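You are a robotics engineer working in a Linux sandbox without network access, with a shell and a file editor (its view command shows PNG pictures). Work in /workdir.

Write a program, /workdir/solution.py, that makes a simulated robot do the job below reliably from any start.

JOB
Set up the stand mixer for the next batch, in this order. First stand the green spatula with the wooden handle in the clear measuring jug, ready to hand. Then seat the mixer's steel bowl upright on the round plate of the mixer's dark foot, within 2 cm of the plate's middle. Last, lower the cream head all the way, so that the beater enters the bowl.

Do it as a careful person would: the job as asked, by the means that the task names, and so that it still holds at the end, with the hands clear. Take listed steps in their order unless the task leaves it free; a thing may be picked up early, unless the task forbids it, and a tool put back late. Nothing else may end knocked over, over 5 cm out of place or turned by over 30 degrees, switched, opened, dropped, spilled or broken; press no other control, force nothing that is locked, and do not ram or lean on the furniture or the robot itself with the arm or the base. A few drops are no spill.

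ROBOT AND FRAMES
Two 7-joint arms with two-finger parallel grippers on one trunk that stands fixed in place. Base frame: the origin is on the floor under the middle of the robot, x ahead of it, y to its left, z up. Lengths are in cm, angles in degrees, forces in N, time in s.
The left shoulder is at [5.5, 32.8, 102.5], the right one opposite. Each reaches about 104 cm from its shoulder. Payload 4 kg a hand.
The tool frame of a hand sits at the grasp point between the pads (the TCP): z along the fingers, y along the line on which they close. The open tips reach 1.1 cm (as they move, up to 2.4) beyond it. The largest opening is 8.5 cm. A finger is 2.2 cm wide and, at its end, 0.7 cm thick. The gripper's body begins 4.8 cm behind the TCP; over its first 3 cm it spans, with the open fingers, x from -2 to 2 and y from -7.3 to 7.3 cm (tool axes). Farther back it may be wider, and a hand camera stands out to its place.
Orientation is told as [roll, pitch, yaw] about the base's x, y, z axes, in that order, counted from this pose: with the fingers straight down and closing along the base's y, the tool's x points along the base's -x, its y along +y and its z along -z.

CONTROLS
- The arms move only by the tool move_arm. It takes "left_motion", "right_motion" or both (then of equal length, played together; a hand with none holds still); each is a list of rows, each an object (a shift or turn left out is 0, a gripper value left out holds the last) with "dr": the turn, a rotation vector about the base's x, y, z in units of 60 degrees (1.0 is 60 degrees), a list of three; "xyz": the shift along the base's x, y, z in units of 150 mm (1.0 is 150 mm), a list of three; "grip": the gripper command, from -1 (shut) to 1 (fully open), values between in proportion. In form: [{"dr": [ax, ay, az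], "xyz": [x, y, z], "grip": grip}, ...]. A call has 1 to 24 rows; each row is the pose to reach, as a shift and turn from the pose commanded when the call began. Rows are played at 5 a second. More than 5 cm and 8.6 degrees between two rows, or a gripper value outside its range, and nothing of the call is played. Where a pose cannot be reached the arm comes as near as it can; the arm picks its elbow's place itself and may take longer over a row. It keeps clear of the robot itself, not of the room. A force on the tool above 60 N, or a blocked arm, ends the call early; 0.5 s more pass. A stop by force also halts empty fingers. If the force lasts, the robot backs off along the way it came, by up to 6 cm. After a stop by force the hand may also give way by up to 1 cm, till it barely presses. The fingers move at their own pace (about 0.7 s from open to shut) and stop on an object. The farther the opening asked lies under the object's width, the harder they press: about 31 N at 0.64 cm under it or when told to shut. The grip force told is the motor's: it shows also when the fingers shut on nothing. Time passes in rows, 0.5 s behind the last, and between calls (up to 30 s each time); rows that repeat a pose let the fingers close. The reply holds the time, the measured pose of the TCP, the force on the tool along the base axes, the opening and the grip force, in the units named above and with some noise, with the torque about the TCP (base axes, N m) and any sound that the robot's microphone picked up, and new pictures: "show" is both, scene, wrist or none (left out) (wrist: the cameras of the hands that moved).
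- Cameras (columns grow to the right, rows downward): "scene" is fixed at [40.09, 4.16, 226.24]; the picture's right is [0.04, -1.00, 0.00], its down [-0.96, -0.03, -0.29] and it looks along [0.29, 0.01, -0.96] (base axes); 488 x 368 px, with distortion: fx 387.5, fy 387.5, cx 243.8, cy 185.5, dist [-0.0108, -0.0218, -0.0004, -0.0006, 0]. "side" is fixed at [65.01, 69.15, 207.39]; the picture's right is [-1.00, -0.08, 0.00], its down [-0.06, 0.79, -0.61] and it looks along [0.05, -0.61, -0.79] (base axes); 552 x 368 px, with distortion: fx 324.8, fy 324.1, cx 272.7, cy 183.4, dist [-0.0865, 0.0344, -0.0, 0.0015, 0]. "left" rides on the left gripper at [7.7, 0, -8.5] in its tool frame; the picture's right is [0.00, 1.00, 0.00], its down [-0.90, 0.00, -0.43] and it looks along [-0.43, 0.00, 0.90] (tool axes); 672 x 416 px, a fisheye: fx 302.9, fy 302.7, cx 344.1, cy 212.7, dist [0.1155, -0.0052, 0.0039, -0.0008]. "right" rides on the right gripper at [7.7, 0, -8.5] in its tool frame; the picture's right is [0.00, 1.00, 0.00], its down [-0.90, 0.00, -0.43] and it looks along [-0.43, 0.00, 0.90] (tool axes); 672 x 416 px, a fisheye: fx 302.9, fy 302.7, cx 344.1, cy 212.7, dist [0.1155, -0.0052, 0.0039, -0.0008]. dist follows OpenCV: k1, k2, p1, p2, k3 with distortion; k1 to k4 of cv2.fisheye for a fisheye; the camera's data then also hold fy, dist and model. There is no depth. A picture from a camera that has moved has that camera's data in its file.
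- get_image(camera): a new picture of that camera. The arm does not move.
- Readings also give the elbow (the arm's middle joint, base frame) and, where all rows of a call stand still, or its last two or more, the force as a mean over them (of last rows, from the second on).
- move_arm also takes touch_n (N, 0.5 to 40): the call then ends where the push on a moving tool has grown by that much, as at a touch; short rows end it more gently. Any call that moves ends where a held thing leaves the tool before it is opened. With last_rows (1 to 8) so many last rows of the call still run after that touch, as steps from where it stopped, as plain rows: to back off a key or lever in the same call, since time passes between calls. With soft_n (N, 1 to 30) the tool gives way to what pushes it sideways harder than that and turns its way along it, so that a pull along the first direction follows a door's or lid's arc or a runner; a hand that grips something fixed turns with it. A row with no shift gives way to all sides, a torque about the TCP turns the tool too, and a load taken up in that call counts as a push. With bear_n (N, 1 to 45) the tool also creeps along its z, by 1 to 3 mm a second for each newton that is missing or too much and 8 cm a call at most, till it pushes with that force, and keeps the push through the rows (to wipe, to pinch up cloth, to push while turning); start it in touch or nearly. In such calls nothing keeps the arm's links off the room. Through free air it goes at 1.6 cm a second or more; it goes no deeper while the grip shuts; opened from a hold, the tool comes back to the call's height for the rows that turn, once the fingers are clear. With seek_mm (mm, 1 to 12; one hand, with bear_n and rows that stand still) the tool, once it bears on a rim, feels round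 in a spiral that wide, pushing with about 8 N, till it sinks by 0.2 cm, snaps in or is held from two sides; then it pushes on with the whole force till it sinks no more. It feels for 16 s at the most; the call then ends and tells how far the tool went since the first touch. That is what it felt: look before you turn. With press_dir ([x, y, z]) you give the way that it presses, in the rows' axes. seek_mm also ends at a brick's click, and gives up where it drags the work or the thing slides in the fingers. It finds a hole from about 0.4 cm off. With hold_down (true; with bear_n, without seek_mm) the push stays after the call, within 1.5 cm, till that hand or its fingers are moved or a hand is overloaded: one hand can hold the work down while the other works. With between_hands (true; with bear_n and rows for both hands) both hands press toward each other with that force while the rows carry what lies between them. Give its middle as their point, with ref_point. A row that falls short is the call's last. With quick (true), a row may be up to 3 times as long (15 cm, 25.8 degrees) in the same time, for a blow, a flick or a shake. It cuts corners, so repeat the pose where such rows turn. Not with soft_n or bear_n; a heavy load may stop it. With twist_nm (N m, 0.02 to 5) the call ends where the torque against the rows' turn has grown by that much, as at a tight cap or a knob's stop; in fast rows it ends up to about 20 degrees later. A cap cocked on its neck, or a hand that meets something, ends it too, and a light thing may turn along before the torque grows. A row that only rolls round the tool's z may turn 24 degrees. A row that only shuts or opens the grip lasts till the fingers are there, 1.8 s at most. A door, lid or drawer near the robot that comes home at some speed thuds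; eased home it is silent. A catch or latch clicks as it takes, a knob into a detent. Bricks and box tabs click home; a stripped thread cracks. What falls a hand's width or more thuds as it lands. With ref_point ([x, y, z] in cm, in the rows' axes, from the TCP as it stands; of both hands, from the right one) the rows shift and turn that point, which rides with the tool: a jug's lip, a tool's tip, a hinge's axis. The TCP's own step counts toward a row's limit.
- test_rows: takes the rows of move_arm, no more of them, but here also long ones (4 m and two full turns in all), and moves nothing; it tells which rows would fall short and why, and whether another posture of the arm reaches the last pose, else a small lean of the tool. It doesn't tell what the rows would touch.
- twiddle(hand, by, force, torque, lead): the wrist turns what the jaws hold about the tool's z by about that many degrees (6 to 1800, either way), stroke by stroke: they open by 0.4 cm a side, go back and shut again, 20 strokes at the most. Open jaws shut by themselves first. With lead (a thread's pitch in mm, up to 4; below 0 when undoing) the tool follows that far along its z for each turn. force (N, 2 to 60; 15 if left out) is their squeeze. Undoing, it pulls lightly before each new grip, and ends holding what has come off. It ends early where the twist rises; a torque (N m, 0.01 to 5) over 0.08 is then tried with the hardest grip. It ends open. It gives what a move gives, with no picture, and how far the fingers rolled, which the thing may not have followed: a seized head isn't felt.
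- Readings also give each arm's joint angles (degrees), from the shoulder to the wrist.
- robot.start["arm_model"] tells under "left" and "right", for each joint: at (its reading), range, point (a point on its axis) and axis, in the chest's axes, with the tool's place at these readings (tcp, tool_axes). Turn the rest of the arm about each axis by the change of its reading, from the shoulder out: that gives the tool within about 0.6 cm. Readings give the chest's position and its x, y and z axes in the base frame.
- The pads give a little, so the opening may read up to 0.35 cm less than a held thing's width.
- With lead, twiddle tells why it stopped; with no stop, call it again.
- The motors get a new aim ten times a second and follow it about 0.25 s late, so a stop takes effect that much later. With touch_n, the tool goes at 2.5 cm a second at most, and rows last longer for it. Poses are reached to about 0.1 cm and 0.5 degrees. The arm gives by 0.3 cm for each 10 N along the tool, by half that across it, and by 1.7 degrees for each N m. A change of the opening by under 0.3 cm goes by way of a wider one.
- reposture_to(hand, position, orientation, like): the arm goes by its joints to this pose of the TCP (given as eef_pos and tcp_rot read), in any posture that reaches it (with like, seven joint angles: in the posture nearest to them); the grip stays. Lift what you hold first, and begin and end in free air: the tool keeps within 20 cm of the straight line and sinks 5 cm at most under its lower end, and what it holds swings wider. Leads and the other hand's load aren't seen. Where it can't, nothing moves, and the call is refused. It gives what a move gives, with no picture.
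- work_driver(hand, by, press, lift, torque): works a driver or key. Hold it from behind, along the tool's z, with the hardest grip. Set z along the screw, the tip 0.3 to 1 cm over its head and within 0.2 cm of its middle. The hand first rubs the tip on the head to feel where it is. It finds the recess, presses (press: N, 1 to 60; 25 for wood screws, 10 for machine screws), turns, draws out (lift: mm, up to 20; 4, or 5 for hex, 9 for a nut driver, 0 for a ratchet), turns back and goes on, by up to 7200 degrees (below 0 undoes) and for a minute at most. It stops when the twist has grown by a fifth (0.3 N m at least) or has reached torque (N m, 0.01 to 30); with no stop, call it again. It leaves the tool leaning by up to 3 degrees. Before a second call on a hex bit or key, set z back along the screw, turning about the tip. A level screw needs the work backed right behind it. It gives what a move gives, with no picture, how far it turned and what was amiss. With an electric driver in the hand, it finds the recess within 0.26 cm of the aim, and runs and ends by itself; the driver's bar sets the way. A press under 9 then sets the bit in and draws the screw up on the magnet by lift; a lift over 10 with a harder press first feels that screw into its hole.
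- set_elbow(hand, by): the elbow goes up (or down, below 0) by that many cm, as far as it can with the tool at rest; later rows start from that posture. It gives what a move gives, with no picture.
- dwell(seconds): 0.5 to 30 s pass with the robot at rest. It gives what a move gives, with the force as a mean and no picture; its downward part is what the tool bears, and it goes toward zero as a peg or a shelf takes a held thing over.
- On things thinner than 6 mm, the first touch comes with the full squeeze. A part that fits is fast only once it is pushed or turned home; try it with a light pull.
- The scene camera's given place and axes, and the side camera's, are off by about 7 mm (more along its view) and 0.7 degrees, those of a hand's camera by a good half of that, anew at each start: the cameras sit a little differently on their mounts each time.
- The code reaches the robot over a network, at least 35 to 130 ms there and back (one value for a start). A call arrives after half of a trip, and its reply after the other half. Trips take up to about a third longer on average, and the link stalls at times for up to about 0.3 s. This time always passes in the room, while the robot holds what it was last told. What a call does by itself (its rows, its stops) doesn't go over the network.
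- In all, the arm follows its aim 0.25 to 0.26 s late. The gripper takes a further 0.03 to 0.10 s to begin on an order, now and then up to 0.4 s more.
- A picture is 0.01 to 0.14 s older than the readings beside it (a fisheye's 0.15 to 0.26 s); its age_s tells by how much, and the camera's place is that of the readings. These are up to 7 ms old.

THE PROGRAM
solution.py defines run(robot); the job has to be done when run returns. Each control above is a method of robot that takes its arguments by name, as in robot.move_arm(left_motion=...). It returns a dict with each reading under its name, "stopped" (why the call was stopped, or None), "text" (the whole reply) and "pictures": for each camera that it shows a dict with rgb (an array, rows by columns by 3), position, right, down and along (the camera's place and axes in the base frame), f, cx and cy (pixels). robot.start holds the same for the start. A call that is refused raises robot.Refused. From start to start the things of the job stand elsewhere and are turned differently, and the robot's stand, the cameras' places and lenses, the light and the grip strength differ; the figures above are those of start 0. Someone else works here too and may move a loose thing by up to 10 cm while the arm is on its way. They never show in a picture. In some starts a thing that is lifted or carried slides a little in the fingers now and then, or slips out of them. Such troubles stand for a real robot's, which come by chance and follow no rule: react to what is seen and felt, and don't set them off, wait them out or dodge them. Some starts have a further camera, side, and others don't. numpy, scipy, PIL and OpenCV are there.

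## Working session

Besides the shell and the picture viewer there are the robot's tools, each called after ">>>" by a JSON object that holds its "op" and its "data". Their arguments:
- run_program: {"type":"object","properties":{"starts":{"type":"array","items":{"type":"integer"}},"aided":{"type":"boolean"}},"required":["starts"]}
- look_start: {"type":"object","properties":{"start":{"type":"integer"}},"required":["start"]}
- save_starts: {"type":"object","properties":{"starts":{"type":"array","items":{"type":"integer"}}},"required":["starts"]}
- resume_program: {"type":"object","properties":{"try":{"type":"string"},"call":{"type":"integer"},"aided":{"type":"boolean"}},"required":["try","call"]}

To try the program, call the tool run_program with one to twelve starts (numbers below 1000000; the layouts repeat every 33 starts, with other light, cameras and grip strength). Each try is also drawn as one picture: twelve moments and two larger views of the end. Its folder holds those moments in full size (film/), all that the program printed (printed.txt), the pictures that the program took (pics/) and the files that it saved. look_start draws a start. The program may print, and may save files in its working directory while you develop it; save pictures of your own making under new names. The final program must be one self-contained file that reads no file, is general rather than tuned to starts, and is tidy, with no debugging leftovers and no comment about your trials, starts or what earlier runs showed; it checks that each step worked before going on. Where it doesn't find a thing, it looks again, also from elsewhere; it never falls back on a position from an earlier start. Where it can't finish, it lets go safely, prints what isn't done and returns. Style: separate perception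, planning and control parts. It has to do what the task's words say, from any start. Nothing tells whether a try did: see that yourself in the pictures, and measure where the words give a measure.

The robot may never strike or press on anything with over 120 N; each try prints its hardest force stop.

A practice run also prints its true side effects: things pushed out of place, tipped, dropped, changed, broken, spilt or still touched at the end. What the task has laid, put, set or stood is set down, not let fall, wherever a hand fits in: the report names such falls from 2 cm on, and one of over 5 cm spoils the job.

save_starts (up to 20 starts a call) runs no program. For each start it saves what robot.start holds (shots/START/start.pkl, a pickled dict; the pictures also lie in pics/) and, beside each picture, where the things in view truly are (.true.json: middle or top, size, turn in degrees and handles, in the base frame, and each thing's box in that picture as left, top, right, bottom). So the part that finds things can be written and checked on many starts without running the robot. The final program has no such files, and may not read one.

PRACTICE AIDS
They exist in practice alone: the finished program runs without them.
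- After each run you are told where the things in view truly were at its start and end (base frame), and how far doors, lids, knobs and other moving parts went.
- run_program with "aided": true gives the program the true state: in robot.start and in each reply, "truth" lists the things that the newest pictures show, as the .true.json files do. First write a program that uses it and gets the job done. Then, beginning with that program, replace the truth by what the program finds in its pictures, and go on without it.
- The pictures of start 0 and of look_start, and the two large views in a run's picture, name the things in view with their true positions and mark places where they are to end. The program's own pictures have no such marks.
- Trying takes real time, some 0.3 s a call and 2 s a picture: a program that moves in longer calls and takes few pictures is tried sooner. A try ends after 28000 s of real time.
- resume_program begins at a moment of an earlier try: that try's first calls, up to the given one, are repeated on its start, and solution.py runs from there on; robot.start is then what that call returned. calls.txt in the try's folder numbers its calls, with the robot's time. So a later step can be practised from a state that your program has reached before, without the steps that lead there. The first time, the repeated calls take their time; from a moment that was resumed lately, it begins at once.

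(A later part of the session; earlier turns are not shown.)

```bash
cd /workdir; cat src/40_kinematics.py src/50_motion.py
```

```text
# ======================================================================================
# Planning: the arms and the room
# ======================================================================================

OPEN = 8.5
WRIST = vec(0, 0, -31)
LENS = vec(7.7, 0, -8.5)
LENS_TILT = 25.5 * DEG


def finger_reach(opening):
    """How far the fingertips stand out beyond the TCP."""
    return 2.4 - 1.3 * (opening / OPEN) ** 2


def hand_balls(opening):
    """Balls (x, y, z, radius) that cover the pads, and the rest of the hand, in the tool frame."""
    half, tip = opening / 2, finger_reach(opening)
    pads = [(x, side * (half + 0.35), tip - back, 0.6)
            for side in (-1, 1) for x in (-0.6, 0.6) for back in (0.55, 2.0, 3.2)]
    body = [(0, 0, -8.8, 2.8), (0, 0, -12, 4.2), (0, 0, -16.5, 4.2), (0, 0, -21, 4.2), (0, 0, -26, 4.8),
            (-4.2, 0, -10.5, 3.1), (8, 0, -10, 2.4), (5.3, 0, -11.5, 1.7)]
    for side in (-1, 1):
        body += [(0, side * (half + 1.3), tip - 5.0, 1.6), (0, side * (half / 2 + 3.4), -6.9, 1.9),
                 (0, side * 4.9, -9.8, 2.1), (5.6, side * 2.6, -16, 2.8)]
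    return np.array(pads), np.array(body)


class Arm:
    """The kinematics of one arm, for many postures at a time."""

    LINK_RADII = np.array([5.5, 5.5, 5.5, 6.5, 5.5, 5.0, 4.5, 5.5])

    def __init__(self, start, hand):
        model = start["arm_model"][hand]
        chest, axes = np.array(start["chest position"]), np.array(start["chest axes"])
        self.hand = hand
        self.reading = np.radians(model["at"])
        self.low, self.high = np.radians(model["range"]).T.copy()
        self.low[3] = 12 * DEG      # a straight elbow leaves nothing for corrections
        self.points = chest + np.array(model["point"]) @ axes
        self.axes = unit(np.array(model["axis"]) @ axes)
        self.cross = np.array([np.cross(np.eye(3), axis) for axis in self.axes])
        tool_axes = np.array(model["tool_axes"]) @ axes
        self.tool = frame(chest + np.array(model["tcp"]) @ axes, tool_axes[2], tool_axes[0])
        self.shoulder = self.points[1] * [1, 1, 0] + EZ * chest[2]

    def forward(self, q):
        """Tool poses, and a point on each joint's axis with that axis."""
        turn, move = np.tile(np.eye(3), (len(q), 1, 1)), np.zeros((len(q), 3))
        points, axes = np.empty((2, len(q), 7, 3))
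        for i, cross in enumerate(self.cross):
            angle = (q[:, i] - self.reading[i])[:, None, None]
            points[:, i], axes[:, i] = turn @ self.points[i] + move, turn @ self.axes[i]
            turn = turn @ (np.eye(3) + np.sin(angle) * cross + (1 - np.cos(angle)) * (cross @ cross))
            move = points[:, i] - turn @ self.points[i]
        chain = shift(move)
        chain[:, :3, :3] = turn
        return chain @ self.tool, points, axes

    def solve(self, q, goal, rounds):
        """Least-motion steps toward the goal, as the robot's controller takes them.

        Returns the postures and whether each has arrived."""
        for done in range(rounds + 1):
            tool, points, axes = self.forward(q)
            move, rotvec = difference(tool, goal)
            error = np.concatenate([move / 100, rotvec * 0.3], 1)
            if done == rounds:
                return q, norm(error) < 1.5e-3
            columns = np.concatenate([np.cross(axes, origin(tool)[:, None] - points) / 100, axes * 0.3], 2)
            gram = np.swapaxes(columns, 1, 2) @ columns + 5e-5 * np.eye(6)
            step = (columns @ np.linalg.solve(gram, error[..., None]))[..., 0]
            step /= np.maximum(1, 2 * np.abs(step).max(1, keepdims=True))
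            q = np.clip(q + step, self.low + 4 * DEG, self.high - 4 * DEG)

    @cached_property
    def samples(self):
        """Random postures with the elbow up and the hand in front, and their tool poses."""
        q = np.random.default_rng(0).uniform(self.low + 10 * DEG, self.high - 10 * DEG, (120000, 7))
        q = q[(np.abs(q[:, 0]) < 140 * DEG) & (np.abs(q[:, 1]) < 80 * DEG)]
        tool, points, _ = self.forward(q)
        usual = ((points[:, 3, 2] > self.shoulder[2] + 10) & (points[:, 5, 2] > WORKTOP + 12)
                 & (points[:, 5, 0] > -10) & (tool[:, 2, 2] < 0.4))
        return q[usual], tool[usual]

    def seeds(self, goals, count):
        """For each goal, the sampled postures whose tool poses are nearest to it."""
        def key(tool):
            return np.c_[carry(tool, WRIST) / 25, tool[:, :3, 2], tool[:, :3, 0] / 2]
        q, tool = self.samples
        return q[cKDTree(key(tool)).query(key(goals), count)[1]]

    def reaches(self, tool):
        return np.abs(norm(carry(tool, WRIST) - self.shoulder) - 50) < 23

    def slack(self, q):
        return np.minimum(q - self.low, self.high - q).min(-1)

    def links(self, points):
        """Centres of balls along the upper arm and the forearm."""
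        part = np.array([0.25, 0.5, 0.75, 1.0])[:, None]
        return np.concatenate([points[:, a, None] * (1 - part) + points[:, b, None] * part
                               for a, b in ((1, 3), (3, 5))], 1)

    def balls(self, q, opening):
        """Balls (x, y, z, radius) that cover the whole arm in one posture."""
        tool, points, _ = self.forward(q[None])
        hand = np.vstack(hand_balls(opening))
        centres = np.vstack([self.shoulder, self.links(points)[0], carry(tool[0], hand[:, :3])])
        return np.c_[centres, np.r_[6.5, self.LINK_RADII, hand[:, 3]]]


def box(pose, low, high, rounding=0.0):
    """The distance function of a box between two corners in a pose's frame."""
    low, high = np.array(low, float), np.array(high, float)
    back, half = shift(-(low + high) / 2) @ inv(pose), (high - low) / 2 - rounding

    def distance(points):
        out = np.abs(points @ back[:3, :3].T + back[:3, 3]) - half
        x, y, z = out[..., 0], out[..., 1], out[..., 2]
        outside = np.sqrt(np.maximum(x, 0) ** 2 + np.maximum(y, 0) ** 2 + np.maximum(z, 0) ** 2)
        return outside + np.minimum(np.maximum(np.maximum(x, y), z), 0) - rounding
    return distance


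def shell(pose, profile):
    """The distance function of a round wall whose profile is a line of (radius, height) points."""
    back, profile = inv(pose), np.array(profile, float)

    def distance(points):
        local = points @ back[:3, :3].T + back[:3, 3]
        r, z = np.hypot(local[..., 0], local[..., 1]), local[..., 2]
        gaps = []
        for (r0, z0), (dr, dz) in zip(profile, np.diff(profile, axis=0)):
            t = np.clip(((r - r0) * dr + (z - z0) * dz) / (dr * dr + dz * dz), 0, 1)
            gaps.append(np.hypot(r - r0 - t * dr, z - z0 - t * dz))
        return np.minimum.reduce(gaps)
    return distance


def cluster(balls):
    """The distance function of a set of balls."""
    centres, radii = balls[:, :3], balls[:, 3]

    def distance(points):
        square = (points ** 2).sum(-1)[..., None] - 2 * points @ centres.T + (centres ** 2).sum(-1)
        return (np.sqrt(np.maximum(square, 0)) - radii).min(-1)
    return distance


def placed(pose, balls):
    centres = carry(pose, balls[:, :3])
    return np.concatenate([centres, np.broadcast_to(balls[:, 3:], centres[..., :1].shape)], -1)


SPATULA_BALLS = np.array([(x, 0, 0, 1.0) for x in np.arange(-12.4, 4, 2.0)]
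                         + [(x, y, 0, 1.0) for x in (5, 7.5, 10, 12.4) for y in (-1.8, 1.8)])
BOWL_BALLS = np.array([(0, 0, 8.6, 8.6)] + [(*point, 0.8) for point in circle(9.3, 14.3, 16)[:-1]]
                      + [(12, y, z, 1.7) for y in (-2.5, 2.5) for z in (8, 11.5)])


def obstacles(scene, shoulders):
    """(name, distance function) for all that the arms have to keep clear of, each other aside."""
    found = [("worktop", lambda points: points[..., 2] - WORKTOP),
             ("mast", box(np.eye(4), (-32, -8, 80), (-2, 8, 150))),
             ("mast", box(np.eye(4), (-32, -12, 145), (6, 12, 185)))]
    extents = []
    if scene.mixer is not None:
        head = head_pose(scene.mixer, scene.head_angle)
        found += [("foot", box(scene.mixer, (-10.5, -12.3, -2), (24, 12.3, 4), 1)),
                  ("column", box(scene.mixer, (12.4, -5.6, 0), (22.5, 5.6, 23), 1)),
                  ("head", box(head, (-27.6, -6.3, 0), (2.7, 6.3, 11.9), 1.2)),
                  ("dial", box(head, (-8, -9, 3), (-2, -5, 8.5))),
                  ("hub", box(head, (-25, -4.5, -2.5), (-16, 4.5, 2), 2)),
                  ("beater", box(head, (-21, -5.8, -14), (-20, 5.8, -5.6), 0.5)),
                  ("beater", box(head, (-21, -2.5, -16.6), (-20, 2.5, 0), 0.5)),
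                  ("bar", box(head, (-30.8, -4.1, 5), (-27, 4.1, 6.2), 0.5))]
        extents.append(placed(scene.mixer, np.array([(0, 0, 0, 11), (12, 0, 0, 11), (24.5, 0, 0, 6)])))
    if scene.bowl is not None:
        found += [("bowl", shell(scene.bowl, [(0, 0.5), (4.5, 0.5), (9, 5.5), (BOWL_RADIUS, BOWL_HEIGHT)])),
                  ("bowl handle", box(scene.bowl, (9.5, -1.5, 6), (13.9, 1.5, 13.5), 0.5))]
        extents.append(placed(scene.bowl, np.array([(0, 0, 0, 10.0)])))
    if scene.jug is not None:
        # The clear handle hardly shows, so it is taken to be all round the jug.
        found += [("jug", shell(scene.jug, [(0, 0), (4.6, 0), (JUG_RADIUS + 0.3, JUG_HEIGHT)])),
                  ("jug handle", shell(scene.jug, [(10.4, 2.5), (10.4, 12.5), (9, 13.6), (6, 13.6)]))]
        extents.append(placed(scene.jug, np.array([(0, 0, 0, 6.0)])))
    elif scene.edge is not None:
        found.append(("unseen", box(scene.edge, (0, -300, -9), (300, 300, JUG_HEIGHT + 1))))
    if scene.spatula is not None:
        found += [("spatula", box(scene.spatula, (-SPATULA_HALF, -1, -0.7), (3.5, 1, 0.7))),
                  ("spatula", box(scene.spatula, (3.5, -2.7, -0.7), (SPATULA_HALF, 2.7, 0.7)))]
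        extents.append(placed(scene.spatula, SPATULA_BALLS))
    if scene.bag is not None:
        found += [("bag", box(scene.bag, (-8, -14, 0), (8, 14, 31))),
                  ("bag", box(scene.bag, (-9, -7, 28), (9, 7, 42)))]
        extents.append(placed(scene.bag, np.array([(0, 0, 0, 6.0)])))
    if scene.mixer is None or scene.edge is None:
        found.append(("unseen", lambda points: 52 - apart(points[..., None, :], shoulders).min(-1)))
    else:
        # Only the stretch of worktop that the things and the robot span is known to be free.
        local = placed(inv(scene.edge), np.vstack(extents))
        sides = carry(inv(scene.edge), shoulders)[:, 1]
        depth = max((local[:, 0] + local[:, 3]).max() + 2, 50)
        left = max((local[:, 1] + local[:, 3]).max() + 20, sides.max() + 36)
        right = min((local[:, 1] - local[:, 3]).min() - 20, sides.min() - 36)
        found += [("beyond", box(scene.edge, (depth, -300, -99), (300, 300, 300))),
                  ("beyond", box(scene.edge, (-18, left, -99), (300, 300, 300))),
                  ("beyond", box(scene.edge, (-18, -300, -99), (300, right, 300)))]
    return found


@dataclass
class Space:
    """The surroundings of one arm during a move, with the state of its hand."""
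    arm: Arm
    solids: list
    opening: float = OPEN
    load: np.ndarray = None     # balls in the tool frame; one set, or one for each candidate
    touching: tuple = ()        # names of solids that the pads and the load may come up to

    PAD_GAP, HAND_GAP, LINK_GAP = 0.1, 0.6, 2.0

    def hand_gaps(self, tool, pick=slice(None)):
        """For each tool pose, the free room at the pads, around the load and around the hand."""
        pads, body = hand_balls(self.opening)
        load = pads[:1] if self.load is None else self.load if self.load.ndim == 2 else self.load[pick]
        centres = np.concatenate([carry(tool, balls[..., :3]) for balls in (pads, load, body)], 1)
        first, second = len(pads), len(pads) + load.shape[-2]
        room = np.full(centres.shape[:2], 50.0)
        for name, distance in self.solids:
            part = slice(second if name in self.touching else 0, None)
            room[:, part] = np.minimum(room[:, part], distance(centres[:, part]))
        return np.c_[(room[:, :first] - pads[:, 3]).min(1) - self.PAD_GAP,
                     (room[:, first:second] - load[..., 3]).min(1) - self.PAD_GAP,
                     (room[:, second:] - body[:, 3]).min(1) - self.HAND_GAP]

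    def link_gap(self, points):
        """For each posture, the free room around the arm, which also stays over small clutter."""
        links = self.arm.links(points)
        room = np.minimum.reduce([links[..., 2] - WORKTOP] + [distance(links) for _, distance in self.solids])
        return np.minimum((room - Arm.LINK_RADII).min(1) - self.LINK_GAP,
                          links[:, 2:, 2].min(1) - (WORKTOP + 13))

    def gap(self, q):
        """For each posture, the least free room of the hand, its load and the arm."""
        tool, points, _ = self.arm.forward(q)
        carried = carry(tool, (hand_balls(self.opening)[1] if self.load is None else self.load)[:, :3])
        own = norm(carried[:, :, None] - self.arm.links(points)[:, None, :5]).min((1, 2)) - 10
        return np.minimum.reduce([self.hand_gaps(tool).min(1), self.link_gap(points), own])


# ======================================================================================
# Planning: postures and routes
# ======================================================================================

@dataclass
class Leg:
    """A straight move of the tool, with one goal for each candidate."""
    name: str
    goal: np.ndarray
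    space: Space
    steps: int = 1


@dataclass
class Plan:
    """The chosen candidate: its tool poses by name, and the postures that the arm passes."""
    cost: float
    poses: dict
    postures: np.ndarray
    opening: float

    def stretch(self, first, last):
        names = list(self.poses)
        return [self.poses[name] for name in names[names.index(first):names.index(last) + 1]]


def shortfall(value, wanted):
    return np.maximum(1 - value / wanted, 0) ** 2


def stations(legs, pick):
    """The tool poses along the legs for some of the candidates, each with its space."""
    for before, leg in zip(legs[:1] + legs, legs):
        for step in range(1, leg.steps + 1):
            yield between(before.goal[pick], leg.goal[pick], step / leg.steps), leg.space


def crowding(legs, pick):
    """The cost of the hand's nearness to things along the legs; infinite where it would touch."""
    least = np.full((len(pick), 3), 50.0)
    for tool, space in stations(legs, pick):
        free = least.min(1) > 0
        if free.any():
            least[free] = np.minimum(least[free], space.hand_gaps(tool[free], pick[free]))
    return np.where(least.min(1) > 0, shortfall(least, np.array([1.0, 1.5, 3.0])) @ [3, 3, 4], np.inf)


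def rehearse(q, legs, pick):
    """Follow the legs from the given postures as the arm would: the costs, and the postures passed."""
    arm = legs[0].space.arm
    strain, passed = np.zeros(len(q)), [q]
    for tool, space in stations(legs, pick):
        q, arrived = arm.solve(q, tool, 3)
        points, jerk = arm.forward(q)[1], np.abs(q - passed[-1]).max(1)
        gap = space.link_gap(points)
        here = (4 * shortfall(arm.slack(q), 25 * DEG) + 3 * shortfall(np.abs(q[:, 5]), 25 * DEG)
                + 4 * shortfall(gap, 5) + 3 * shortfall(points[:, 3, 2] - arm.shoulder[2], 25)
                + 2 * shortfall(norm(points[:, 3, :2]), 24) + (jerk / (20 * DEG)) ** 2)
        strain = np.maximum(strain, np.where(arrived & (gap > 0) & (jerk < 35 * DEG), here, np.inf))
        passed.append(q)
    return strain, np.stack(passed[1:], 1)


def best_plan(posture, legs, dislike, stay, dead_ends):
    """The best candidate and a posture to begin it in (with `stay`, the present one), or None."""
    arm, best = legs[0].space.arm, None
    if stay:
        here = np.repeat(arm.forward(posture[None])[0], len(dislike), 0)
        dislike = dislike + 5 * norm(difference(here, legs[0].goal)[1])
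        legs = [Leg("here", here, Space(arm, [])), replace(legs[0], steps=4)] + legs[1:]
    usable = np.logical_and.reduce([arm.reaches(leg.goal) for leg in legs] + [np.isfinite(dislike)])
    order = np.flatnonzero(usable)
    order = order[np.argsort(dislike[order], kind="stable")]
    for first in range(0, len(order), 150):
        pick = order[first:first + 150]
        if best and (dislike[pick[0]] + 0.5 + first / 600 > best.cost):
            break
        cost = dislike[pick] + crowding(legs, pick)
        good = np.argsort(cost)[:60]
        good = good[cost[good] < (best.cost if best else np.inf)]
        if not len(good):
            continue
        q = np.tile(posture, (len(good), 1, 1))
        if not stay:
            q = np.concatenate([q, arm.seeds(legs[0].goal[pick[good]], max(9, 200 // len(good)))], 1)
        good = np.repeat(good, q.shape[1])
        q, arrived = arm.solve(q.reshape(-1, 7), legs[0].goal[pick[good]], 14)
        if not arrived.any():
            continue
        q, pick, cost = q[arrived], pick[good[arrived]], cost[good[arrived]]
        strain, passed = rehearse(q, legs, pick)
        cost = cost + strain + 0.25 * norm(q - posture)
        for dead_end in () if stay else dead_ends:
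            cost += 8 * shortfall(norm(q - dead_end), 1.5)
        top = cost.argmin()
        if cost[top] < (best.cost if best else np.inf):
            poses = {leg.name: leg.goal[pick[top]] for leg in legs[stay:]}
            best = Plan(cost[top], poses, passed[top], legs[int(stay)].space.opening)
    return best


def plan_route(space, start, goal, risk=None):
    """Postures that lead through free air from start to goal, or None.

    With `risk`, a function of the load's place, routes along which that is low are preferred."""
    arm, rng = space.arm, np.random.default_rng(0)
    ends = np.array([start, goal])
    end_gaps, end_tools = space.gap(ends), arm.forward(ends)[0]
    drawn = np.array([carry(end_tools, -EZ * 12), origin(end_tools) + EZ * 12]).reshape(-1, 3)
    escapes = np.tile(end_tools, (2, 1, 1))
    escapes[:, :3, 3] = drawn
    spread = rng.uniform(0.1, 0.9, (700, 1)) * rng.normal(size=(700, 7))
    nodes = np.vstack([arm.solve(np.tile(ends, (2, 1)), escapes, 8)[0],
                       start + (goal - start) * rng.uniform(-0.3, 1.3, (700, 1)).clip(0, 1) + spread])
    nodes = nodes[arm.slack(nodes) > 3 * DEG]
    nodes = np.vstack([ends, nodes[space.gap(nodes) > 3][:260]])

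    def toll(a, b):
        """The cost of going straight from one posture to another; infinite where it isn't free."""
        q = np.linspace(a, b, int(np.abs(b - a).max() / (2.5 * DEG)) + 2)
        tool = arm.forward(q)[0]
        travel = norm(origin(tool)[:, None] - origin(end_tools)) + 10 * norm(q[:, None] - ends)
        wanted, gap = (end_gaps - 0.4 + 0.15 * travel).min(1), space.gap(q)
        if (gap < np.minimum(wanted, 1.5)).any():
            return np.inf
        danger = risk(carry(tool, space.load[:, :3].mean(0))).mean() if risk else 0
        return norm(b - a) * (1 + danger) + np.maximum(np.minimum(wanted, 4) - gap, 0).max() + 0.2

    # Stretches are checked only when the cheapest route takes them; unchecked ones grow dearer with time.
    tolls, known = norm(nodes[:, None] - nodes) + 0.2, np.zeros((len(nodes), len(nodes)), bool)
    for attempt in range(800):
        lengths, before = dijkstra(np.where(known, tolls, tolls * (1 + attempt / 80)), indices=0,
                                   return_predecessors=True)
        if np.isinf(lengths[1]):
            break
        route = [1]
        while route[0]:
            route.insert(0, before[route[0]])
        fresh = [pair for pair in zip(route, route[1:]) if not known[pair]]
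        if not fresh:
            return nodes[route]
        for a, b in fresh:
            tolls[a, b] = tolls[b, a] = toll(nodes[a], nodes[b])
            known[a, b] = known[b, a] = True
    return None
```

```bash
cd /workdir; cat src/55_plans.py src/60_control.py
```

```text
# ======================================================================================
# Planning: the moves of the job
# ======================================================================================

PINCH = 4.4         # the opening with which the fingers go over the handle or the rim
NARROW = 2.9
BAR_OPENING = 3.3
SPATULA_LIFT = 5.5
NEAR_PLATE = 5.5
BOWL_LIFT = 7.5     # clears the mixer's foot and small clutter, yet passes under the raised beater


@dataclass
class Planner:
    """Plans for one arm from its present posture, amid the scene and the other arm."""
    arm: Arm
    posture: np.ndarray
    scene: Scene
    shoulders: np.ndarray
    other: np.ndarray       # balls that cover the other arm
    dead_ends: list         # postures that have led nowhere

    def space(self, opening=OPEN, load=None, touching=(), **changes):
        solids = obstacles(replace(self.scene, **changes), self.shoulders)
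        return Space(self.arm, solids + [("arm", cluster(self.other + [0, 0, 0, 2]))], opening, load, touching)

    def choose(self, legs, dislike, stay=False):
        return best_plan(self.posture, legs, dislike, stay, self.dead_ends)

    # ---- looking

    def view(self, target, eyes, dislike):
        """Put the hand's camera at one of the places `eyes`, with the target over the fingers."""
        index, aim, roll = grid(np.arange(len(eyes)), np.array([-4, 6, 16]) * DEG,
                                np.array([0, -35, 35]) * DEG)
        up = EZ + 0.3 * heading(bearing(target - self.arm.shoulder))
        camera = frame(eyes[index], target - eyes[index], up) @ about(EZ, roll)
        tool = camera @ about(EY, LENS_TILT - aim) @ shift(-LENS)
        return self.choose([Leg("view", tool, self.space())],
                           dislike[index] + 3 * np.abs(aim - 10 * DEG) + np.abs(roll))

    def overview(self, target, leftward=0):
        """Look at the target from over the own shoulder, out of the other arm's way."""
        ahead, aside, height = grid([18, 25, 32], [0, 6, 12], [32, 38, 44])
        eyes = (self.arm.shoulder + np.outer(ahead, heading(bearing(target - self.arm.shoulder)))
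                + vec(0, aside * np.sign(self.arm.shoulder[1]) + leftward, height))
        return self.view(target, eyes, (np.abs(ahead - 32) + np.abs(aside - 6) + np.abs(height - 38)) / 10)

    def close_view(self, name, target, distance, elevation, shun=()):
        """Look at a thing from about that distance and elevation, but not from shunned places."""
        side = bearing(self.arm.shoulder - target)
        far, high, turn = grid(distance * np.array([0.85, 1, 1.2, 1.45, 1.8]),
                               np.minimum(elevation + np.arange(-30, 21, 10) * DEG, 85 * DEG),
                               np.arange(-180, 180, 20) * DEG)
        rays = far[:, None] * (heading(side + turn) * np.cos(high)[:, None] + np.outer(np.sin(high), EZ))
        line = target + rays[:, None] * np.linspace(0.15, 1, 18)[:, None]
        sight = np.minimum.reduce([room(line) for solid, room in self.space().solids
                                   if solid not in ("worktop", "unseen", "beyond", name, name + " handle")])
        dislike = (4 * np.abs(np.log(far / distance)) + 3 * np.abs(high - elevation) + np.abs(turn) * np.cos(high)
                   + 6 * shortfall(sight.min(1), 6) + 15 * shortfall(sight, 12).mean(1))
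        for place in shun:
            dislike += 6 * shortfall(norm(target + rays - place), 25)
        return self.view(target, target + rays, dislike)

    # ---- spatula

    def landing_risk(self, points):
        """For places over the worktop: how badly a thing that slips there would land."""
        ground = points * [1, 1, 0] + EZ * (WORKTOP + 2)
        room = np.minimum.reduce([distance(ground) for name, distance in self.space(spatula=None).solids
                                  if name not in ("worktop", "arm")])
        return (shortfall(room, 10) + 3 * shortfall(carry(inv(self.scene.edge), ground)[..., 0], 16)
                + shortfall(80 - apart(points, self.arm.shoulder), 20) + (points[..., 2] - WORKTOP) / 30)

    def spatula_pinch(self, opening, tilt, roll, back, flip):
        """The legs that bring the fingers around the handle, `back` cm behind the middle, and their dislike."""
        lying = frame(origin(self.scene.spatula), self.scene.spatula[:3, 0], -EZ)
        corner = 1.1 * np.abs(np.sin(tilt)) + np.maximum(2.1 * np.abs(np.sin(roll)) - 0.2, 0)
        tips = shift(vec(SPATULA_MID - 0.15 - corner, 0, -back))
        square = frame(np.zeros(3), vec(np.cos(tilt), 0, np.sin(tilt)), -np.outer(flip, EZ))
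        grasp = lying @ about(EZ, roll) @ tips @ square @ shift(-EZ * finger_reach(1.8))
        legs = [Leg("above", shift(EZ * 8) @ grasp, self.space(opening)),
                Leg("grasp", grasp, self.space(opening, touching=("worktop", "spatula")), 3)]
        return legs, 3 * np.abs(tilt - 10 * DEG) + np.abs(back - 7) / 3 + 40 * roll ** 2 + 2 * (PINCH - opening)

    def spatula_legs(self, held, facing, lean, start=None, via=None):
        """The legs that stand the held spatula in the jug, and their dislike.

        From `start` it is turned upright on its way to `via`. Its blade is lowered to the jug's floor,
        its handle is leant against the rim, and the hand draws back."""
        toward = heading(facing) * np.sign(lean)[:, None]
        tip = origin(self.scene.jug) + EZ * JUG_FLOOR - toward * 0.8
        upright = frame(tip, heading(facing) * held[:, 2:3, 2], -EZ) @ shift(-SPATULA_TIP)
        over, down = shift(EZ * (JUG_HEIGHT + 3.5)) @ upright, upright @ inv(held)
        leant = shift(tip) @ spin(np.cross(EZ, heading(facing)) * lean[:, None]) @ shift(-tip) @ down
        load = placed(held, SPATULA_BALLS)
        free, inside = (self.space(1.8, load, touching, spatula=None) for touching in ((), ("worktop", "jug")))
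        in_the_way = shortfall(apart(tip + toward * 10, carry(self.scene.mixer, -EX * 18)), 25)
        legs, dislike = [], 0.3 * (lean < 0) + 2 * (np.abs(lean) < 15 * DEG) + 6 * in_the_way
        if start is not None:
            turned = shift((via - origin(over)) * [1, 1, 0]) @ over
            way = [between(start, turned, part) for part in np.arange(1, 9) / 8]
            way += [between(turned, over, part) for part in np.arange(1, 4) / 4]
            legs = [Leg(f"way {step}", pose @ inv(held), free) for step, pose in enumerate(way)]
            dislike = (dislike + 4 * self.landing_risk(origin(np.array(way))).mean(0)
                       + (apart(origin(start), via) + apart(via, tip)) / 25)
        return legs + [Leg("above", over @ inv(held), free), Leg("down", down, inside, 5), Leg("leant", leant, inside, 3),
                       Leg("clear", shift(EZ * 2) @ leant @ shift(-EZ * 9), self.space(PINCH + 1.5, spatula=None), 3)
                       ], dislike

    def spatula_vias(self):
        start, jug = origin(self.scene.spatula), origin(self.scene.jug)
        part, x, y = grid([0.1, 0.55], [-8, 0, 8], [-8, 0, 8])
        return start + np.outer(part, jug - start) + vec(x, y, 0)

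    def spatula_pick(self, stay=False):
        """Pinch the handle from above, best so that the arm can go straight on to the jug.

        In a tight or far spot any grip will do, to lay the spatula somewhere better."""
        vias = self.spatula_vias()
        tilt, back, facing, via = grid(np.array([10, 0, 20]) * DEG, [7, 8.5], np.arange(0, 360, 20) * DEG,
                                       np.arange(0, len(vias), 2))
        legs, dislike = self.spatula_pinch(PINCH, tilt, 0 * tilt, back, np.ones(len(tilt)))
        onward, toil = self.spatula_legs(inv(legs[1].goal) @ self.scene.spatula, facing, np.full(len(tilt), 20 * DEG),
                                         shift(EZ * SPATULA_LIFT) @ self.scene.spatula, vias[via])
        lift = Leg("lift", shift(EZ * SPATULA_LIFT) @ legs[1].goal, legs[0].space)
        plans = [self.choose(legs + [lift] + [replace(leg, name="then " + leg.name) for leg in onward], dislike + toil, stay)]
        for opening, rolls in ((PINCH, [0]), (NARROW, [0, -8, 8, -16, 16, -24, 24])):
            if all(plan is None or plan.cost > 16 for plan in plans):
                tilt, roll, back, flip = grid(np.radians([10, 0, 20, 35, -15, -30, -45]), np.radians(rolls),
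                                              [7, 8.5, 5.5, 10.5, 3, 0.5, -2], [1, -1])
                legs, dislike = self.spatula_pinch(opening, tilt, roll, back, flip)
                stands = (back > 5) & (tilt >= 0) & (flip > 0)
                plans.append(self.choose(legs, dislike + np.where(stands, 13, 23), stay))
        return min(filter(None, plans), key=lambda plan: plan.cost, default=None)

    def spatula_carry(self, held):
        """Go straight on from the present posture to the jug, over places where a slip would do least harm."""
        vias = self.spatula_vias()
        facing, lean, via = grid(np.arange(0, 360, 10) * DEG, np.radians([20, -20]), np.arange(len(vias)))
        return self.choose(*self.spatula_legs(np.tile(held, (len(via), 1, 1)), facing, lean, self.scene.spatula,
                                              vias[via]), stay=True)

    def spatula_stand(self, held, stay=False):
        facing, lean = grid(np.arange(0, 360, 10) * DEG, np.radians([20, -20, 10, -10]))
        return self.choose(*self.spatula_legs(np.tile(held, (len(lean), 1, 1)), facing, lean), stay)

    def spatula_draw_in(self, held):
        """Carry the spatula low to a roomy spot, where it can be laid down."""
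        x, y, turn = grid(np.arange(-18, 19, 3), np.arange(-18, 19, 3), np.arange(-60, 61, 20) * DEG)
        spatula = self.scene.spatula
        lying = frame(vec(spatula[0, 3] + x, spatula[1, 3] + y, WORKTOP + SPATULA_MID), EZ * spatula[2, 2],
                      heading(yaw_of(spatula) + turn))
        down, load = lying @ inv(held), placed(held, SPATULA_BALLS)
        legs = [Leg("aside", shift(EZ * SPATULA_LIFT) @ down, self.space(1.8, load, spatula=None)),
                Leg("down", down, self.space(1.8, load, ("worktop",), spatula=None))]
        risk = self.landing_risk(carry(lying, np.outer([-11, -5, 0, 5, 11], EX))).mean(1)
        return self.choose(legs, 10 * risk + np.hypot(x, y) / 10 - 4 * np.abs(turn), stay=True)

    # ---- bowl

    def bowl_way(self, start):
        """Places through which the lifted bowl goes to the plate, clear of the other things."""
        plate = origin(self.scene.mixer)
        solids = [distance for name, distance in self.space(bowl=None).solids if name not in ("worktop", "foot", "arm")]
        side, x, y = grid(np.arange(120, 241, 30) * DEG, np.arange(-40, 41, 5), np.arange(-40, 41, 5))
        entry = plate + 4.5 * heading(yaw_of(self.scene.mixer) + side)
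        corner = (start + plate) / 2 + vec(x, y, 0)
        part = np.linspace(0, 1, 12)[:, None, None]
        way = np.concatenate([start + (corner - start) * part, corner + (entry - corner) * part])
        way[..., 2] = WORKTOP + BOWL_LIFT + BOWL_HEIGHT - 4
        room = np.minimum.reduce([distance(way) for distance in solids]) - BOWL_RADIUS
        over = np.maximum(6 - carry(inv(self.scene.edge), way)[..., 0], 0).mean(0)
        cost = (apart(corner, start) + apart(corner, entry) + 150 * shortfall(room, 10).mean(0) + 3 * over
                + 0.3 * np.abs(apart(corner, start) - apart(corner, entry)) + 1000 * (room[2:].min(0) < 1))
        return np.r_[np.linspace(start, corner[cost.argmin()], 6, endpoint=False),
                     np.linspace(corner[cost.argmin()], entry[cost.argmin()], 7)]

    def bowl_legs(self, held, turn, righting=1.0):
        """The legs that take the held bowl onto the plate, and the hand away.

        The bowl travels as it hangs, which the grip bears best, and is righted just over the plate."""
        bowl, plate = self.scene.bowl, origin(self.scene.mixer)
        start = carry(bowl, BOWL_MIDDLE)
        sag = difference(np.eye(4), about(EZ, -yaw_of(bowl)) @ bowl)[1]
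        carrying = self.space(0.6, placed(held, BOWL_BALLS), ("worktop", "foot"), bowl=None)

        def tool(place, part, height, hanging=1.0):
            return (standing(*place[:2], yaw_of(bowl) + turn * part, height) @ about(sag, hanging)
                    @ shift(-BOWL_MIDDLE) @ inv(held))
        legs = []
        if apart(start, plate) > NEAR_PLATE:
            way = self.bowl_way(start)
            parts = np.cumsum(apart(np.r_[way[:1], way[:-1]], way))
            legs = [Leg("entry" if part == parts[-1] else f"way {step}", tool(place, part / parts[-1], BOWL_LIFT),
                        carrying) for step, (place, part) in enumerate(zip(way, parts))]
        seated = tool(plate, 1, PLATE_TOP, 1 - righting)
        return legs + [Leg("over", shift(EZ * 1.5) @ seated, carrying, 2), Leg("seated", seated, carrying),
                       Leg("clear", shift(EZ * 2.5) @ seated @ shift(-EZ * 5), self.space(PINCH, bowl=None), 3)]

    def bowl_pick(self, stay=False):
        """Pinch the rim where the same grip can also set the bowl down under the raised head.

        The steeper the fingers stand, the better they bear the bowl, but the nearer they come to the beater."""
        bowl = self.scene.bowl
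        spot, tilt, flip, turn = grid(np.arange(45, 316, 15) * DEG, np.radians([-30, 30, -37, 37, -45, 45]),
                                      [-1, 1], np.arange(-160, 161, 20) * DEG)
        tangent = heading(spot + np.pi / 2) * flip[:, None]
        along = tangent * np.sin(tilt)[:, None] - np.outer(np.cos(tilt), EZ)
        depth = np.interp(np.abs(tilt), np.radians([30, 45]), [3.0, 2.2])
        pads = heading(spot) * (BOWL_RADIUS - 0.1) + np.outer(BOWL_HEIGHT - depth, EZ)
        held = inv(frame(pads - 0.5 * along, along, tangent))
        grasp = bowl @ inv(held)
        legs = [Leg("above", shift(EZ * 3) @ grasp @ shift(-EZ * 5), self.space(PINCH)),
                Leg("grasp", grasp, self.space(PINCH, touching=("bowl",)), 3)] + self.bowl_legs(held, turn)
        return self.choose(legs, 0.8 * np.abs(turn) + 8 * (np.abs(tilt) - 30 * DEG), stay)

    def bowl_seat(self, held, righting):
        """Go on from the present posture with the bowl as it lies in the hand."""
        turn, share = grid(np.arange(-170, 171, 10) * DEG, [1, 0.5, 0])
        legs = self.bowl_legs(np.tile(held, (len(turn), 1, 1)), turn, share * righting)
        return self.choose(legs, 0.8 * np.abs(turn) + 2 * (1 - share), stay=True)

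    # ---- head

    def head_pull(self, stay=False):
        """Put the fingers around the bar on the head's nose and follow its arc to the stop."""
        mixer, raised = self.scene.mixer, self.scene.head_angle
        first, last, skew, flip = grid(np.radians([10, 18, 25, 33, 40, 55, 70]), np.radians([0, 12, 25, 40, 55]),
                                       np.arange(-60, 61, 10) * DEG, [-1, 1])

        def tool(angle):
            pitch = last + (first - last) * angle / HEAD_RAISED
            square = frame(np.zeros(3), vec(np.cos(pitch), 0, -np.sin(pitch)), np.outer(flip, EY))
            bar = carry(head_pose(np.eye(4), angle), BAR)
            return mixer @ shift(bar) @ square @ about(EY, skew) @ shift(-EZ * 1.15)
        around = ("bar",)
        legs = [Leg("above", tool(raised) @ shift(-EZ * 8), self.space(BAR_OPENING)),
                Leg("grasp", tool(raised), self.space(BAR_OPENING, touching=around), 3)]
        legs += [Leg(f"arc {step}", tool(angle), self.space(2, touching=around, head_angle=angle))
                 for step, angle in enumerate(np.linspace(raised, 0, 11)[1:])]
        legs += [Leg("beyond", tool(-4 * DEG), self.space(2, touching=around, head_angle=-4 * DEG)),
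                 Leg("clear", tool(0) @ shift(-EZ * 8), self.space(2.8, touching=around, head_angle=0), 3)]
        dislike = 1.5 * (np.abs(first - 40 * DEG) + np.abs(last - 12 * DEG)) + 2 * skew ** 2
        return self.choose(legs, dislike, stay)


# ======================================================================================
# Control
# ======================================================================================

class Trouble(Exception):
    """A step didn't go as planned; the job may try it again."""


class Hand:
    """One arm of the robot: its latest readings, and its moves."""

    FINGERS_DOWN = about(EY, np.pi)     # the tool's pose at roll, pitch and yaw 0
    ROW_SHIFT, ROW_TURN, HOP = 3.0, 6 * DEG, 30 * DEG

    def __init__(self, robot, name, readings):
        self.robot, self.name, self.readings = robot, name, readings
        self.arm = Arm(robot.start, name)

    def reading(self, key):
        return np.array(self.readings[f"{self.name}_{key}"], float)

    @property
    def tool(self):
        turn = Rotation.from_euler("xyz", self.reading("tcp_rot"), degrees=True)
        return shift(self.reading("eef_pos")) @ spin(turn.as_rotvec()) @ self.FINGERS_DOWN

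    @property
    def posture(self):
        return np.radians(self.reading("joint angles"))

    @property
    def opening(self):
        return float(self.reading("opening"))

    @property
    def balls(self):
        return self.arm.balls(self.posture, self.opening)

    def play(self, rows, **options):
        """Send rows of move_arm; returns why the call was stopped, or None."""
        self.readings.update(self.robot.move_arm(**{self.name + "_motion": rows}, **options))
        return self.readings["stopped"]

    def grip(self, opening):
        self.play([{"grip": float(np.clip(2 * opening / OPEN - 1, -1, 1))}])

    def feel(self, poses, touch, pace=1.0):
        """Go straight from pose to pose till the push grows by `touch` N; returns whether it did."""
        way = []
        for start, goal in zip([self.tool] + poses, poses):
            move, rotvec = difference(start, goal)
            count = int(max(norm(move) / self.ROW_SHIFT, norm(rotvec) / self.ROW_TURN) / pace) + 1
            way += [between(start, goal, step / count) for step in range(1, count + 1)]
        for first in range(0, len(way), 24):
            moves, rotvecs = difference(self.tool, np.array(way[first:first + 24]))
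            rows = [{"xyz": (move / 15).tolist(), "dr": (rotvec / (60 * DEG)).tolist()}
                    for move, rotvec in zip(moves, rotvecs)]
            stopped = self.play(rows, **({"touch_n": touch} if touch else {}))
            if stopped and "as much as was asked" in stopped:
                return True
            if stopped:
                raise Trouble(f"the {self.name} arm stopped: {stopped}")
        return False

    def glide(self, poses, touch=5.0, pace=1.0):
        """Go straight from pose to pose through free air."""
        if self.feel(poses, touch, pace):
            raise Trouble(f"the {self.name} hand touched something on its way")
        if norm(origin(self.tool) - origin(poses[-1])) > 1.5:
            raise Trouble(f"the {self.name} hand fell short of its goal")

    def hop(self, posture, splits=2):
        """Go by the joints to a nearby posture, in smaller hops or by rows where that is refused."""
        tool = self.arm.forward(posture[None])[0][0]
        with warnings.catch_warnings(action="ignore"):
            turn = Rotation.from_matrix((tool @ self.FINGERS_DOWN)[:3, :3]).as_euler("xyz", degrees=True)
        try:
            self.readings.update(self.robot.reposture_to(hand=self.name, position=origin(tool).tolist(),
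                                                         orientation=turn.tolist(),
                                                         like=np.degrees(posture).tolist()))
        except self.robot.Refused:
            if not splits:
                return self.glide([tool], touch=None)
            self.hop((self.posture + posture) / 2, splits - 1)
            return self.hop(posture, splits - 1)
        if self.readings["stopped"]:
            raise Trouble(f"the {self.name} arm stopped: {self.readings['stopped']}")

    def travel(self, route):
        for start, goal in zip(route, route[1:]):
            count = int(np.abs(goal - start).max() / self.HOP) + 1
            for posture in np.linspace(start, goal, count + 1)[1:]:
                self.hop(posture)


class Rig:
    """The robot's two hands and its cameras."""

    def __init__(self, robot):
        self.robot, readings = robot, dict(robot.start)
        self.hands = [Hand(robot, name, readings) for name in HANDS]
        self.shoulders = np.array([hand.arm.shoulder for hand in self.hands])
        self.fixed_cameras = [camera for camera in robot.start["pictures"] if camera not in HANDS]

    def other(self, hand):
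        return self.hands[hand is self.hands[0]]

    def view(self, camera, picture):
        own = [hand.opening for hand in self.hands if hand.name == camera]
        return View(camera, picture, np.vstack([hand.balls for hand in self.hands if hand.name != camera]), *own)

    def first_views(self):
        return [self.view(camera, picture) for camera, picture in self.robot.start["pictures"].items()]

    def look(self, *hands, fixed=False):
        """New views from these hands' cameras and, if asked, from the fixed ones."""
        cameras = [hand.name for hand in hands] + (self.fixed_cameras if fixed else [])
        return [self.view(camera, self.robot.get_image(camera=camera)["pictures"][camera]) for camera in cameras]
```

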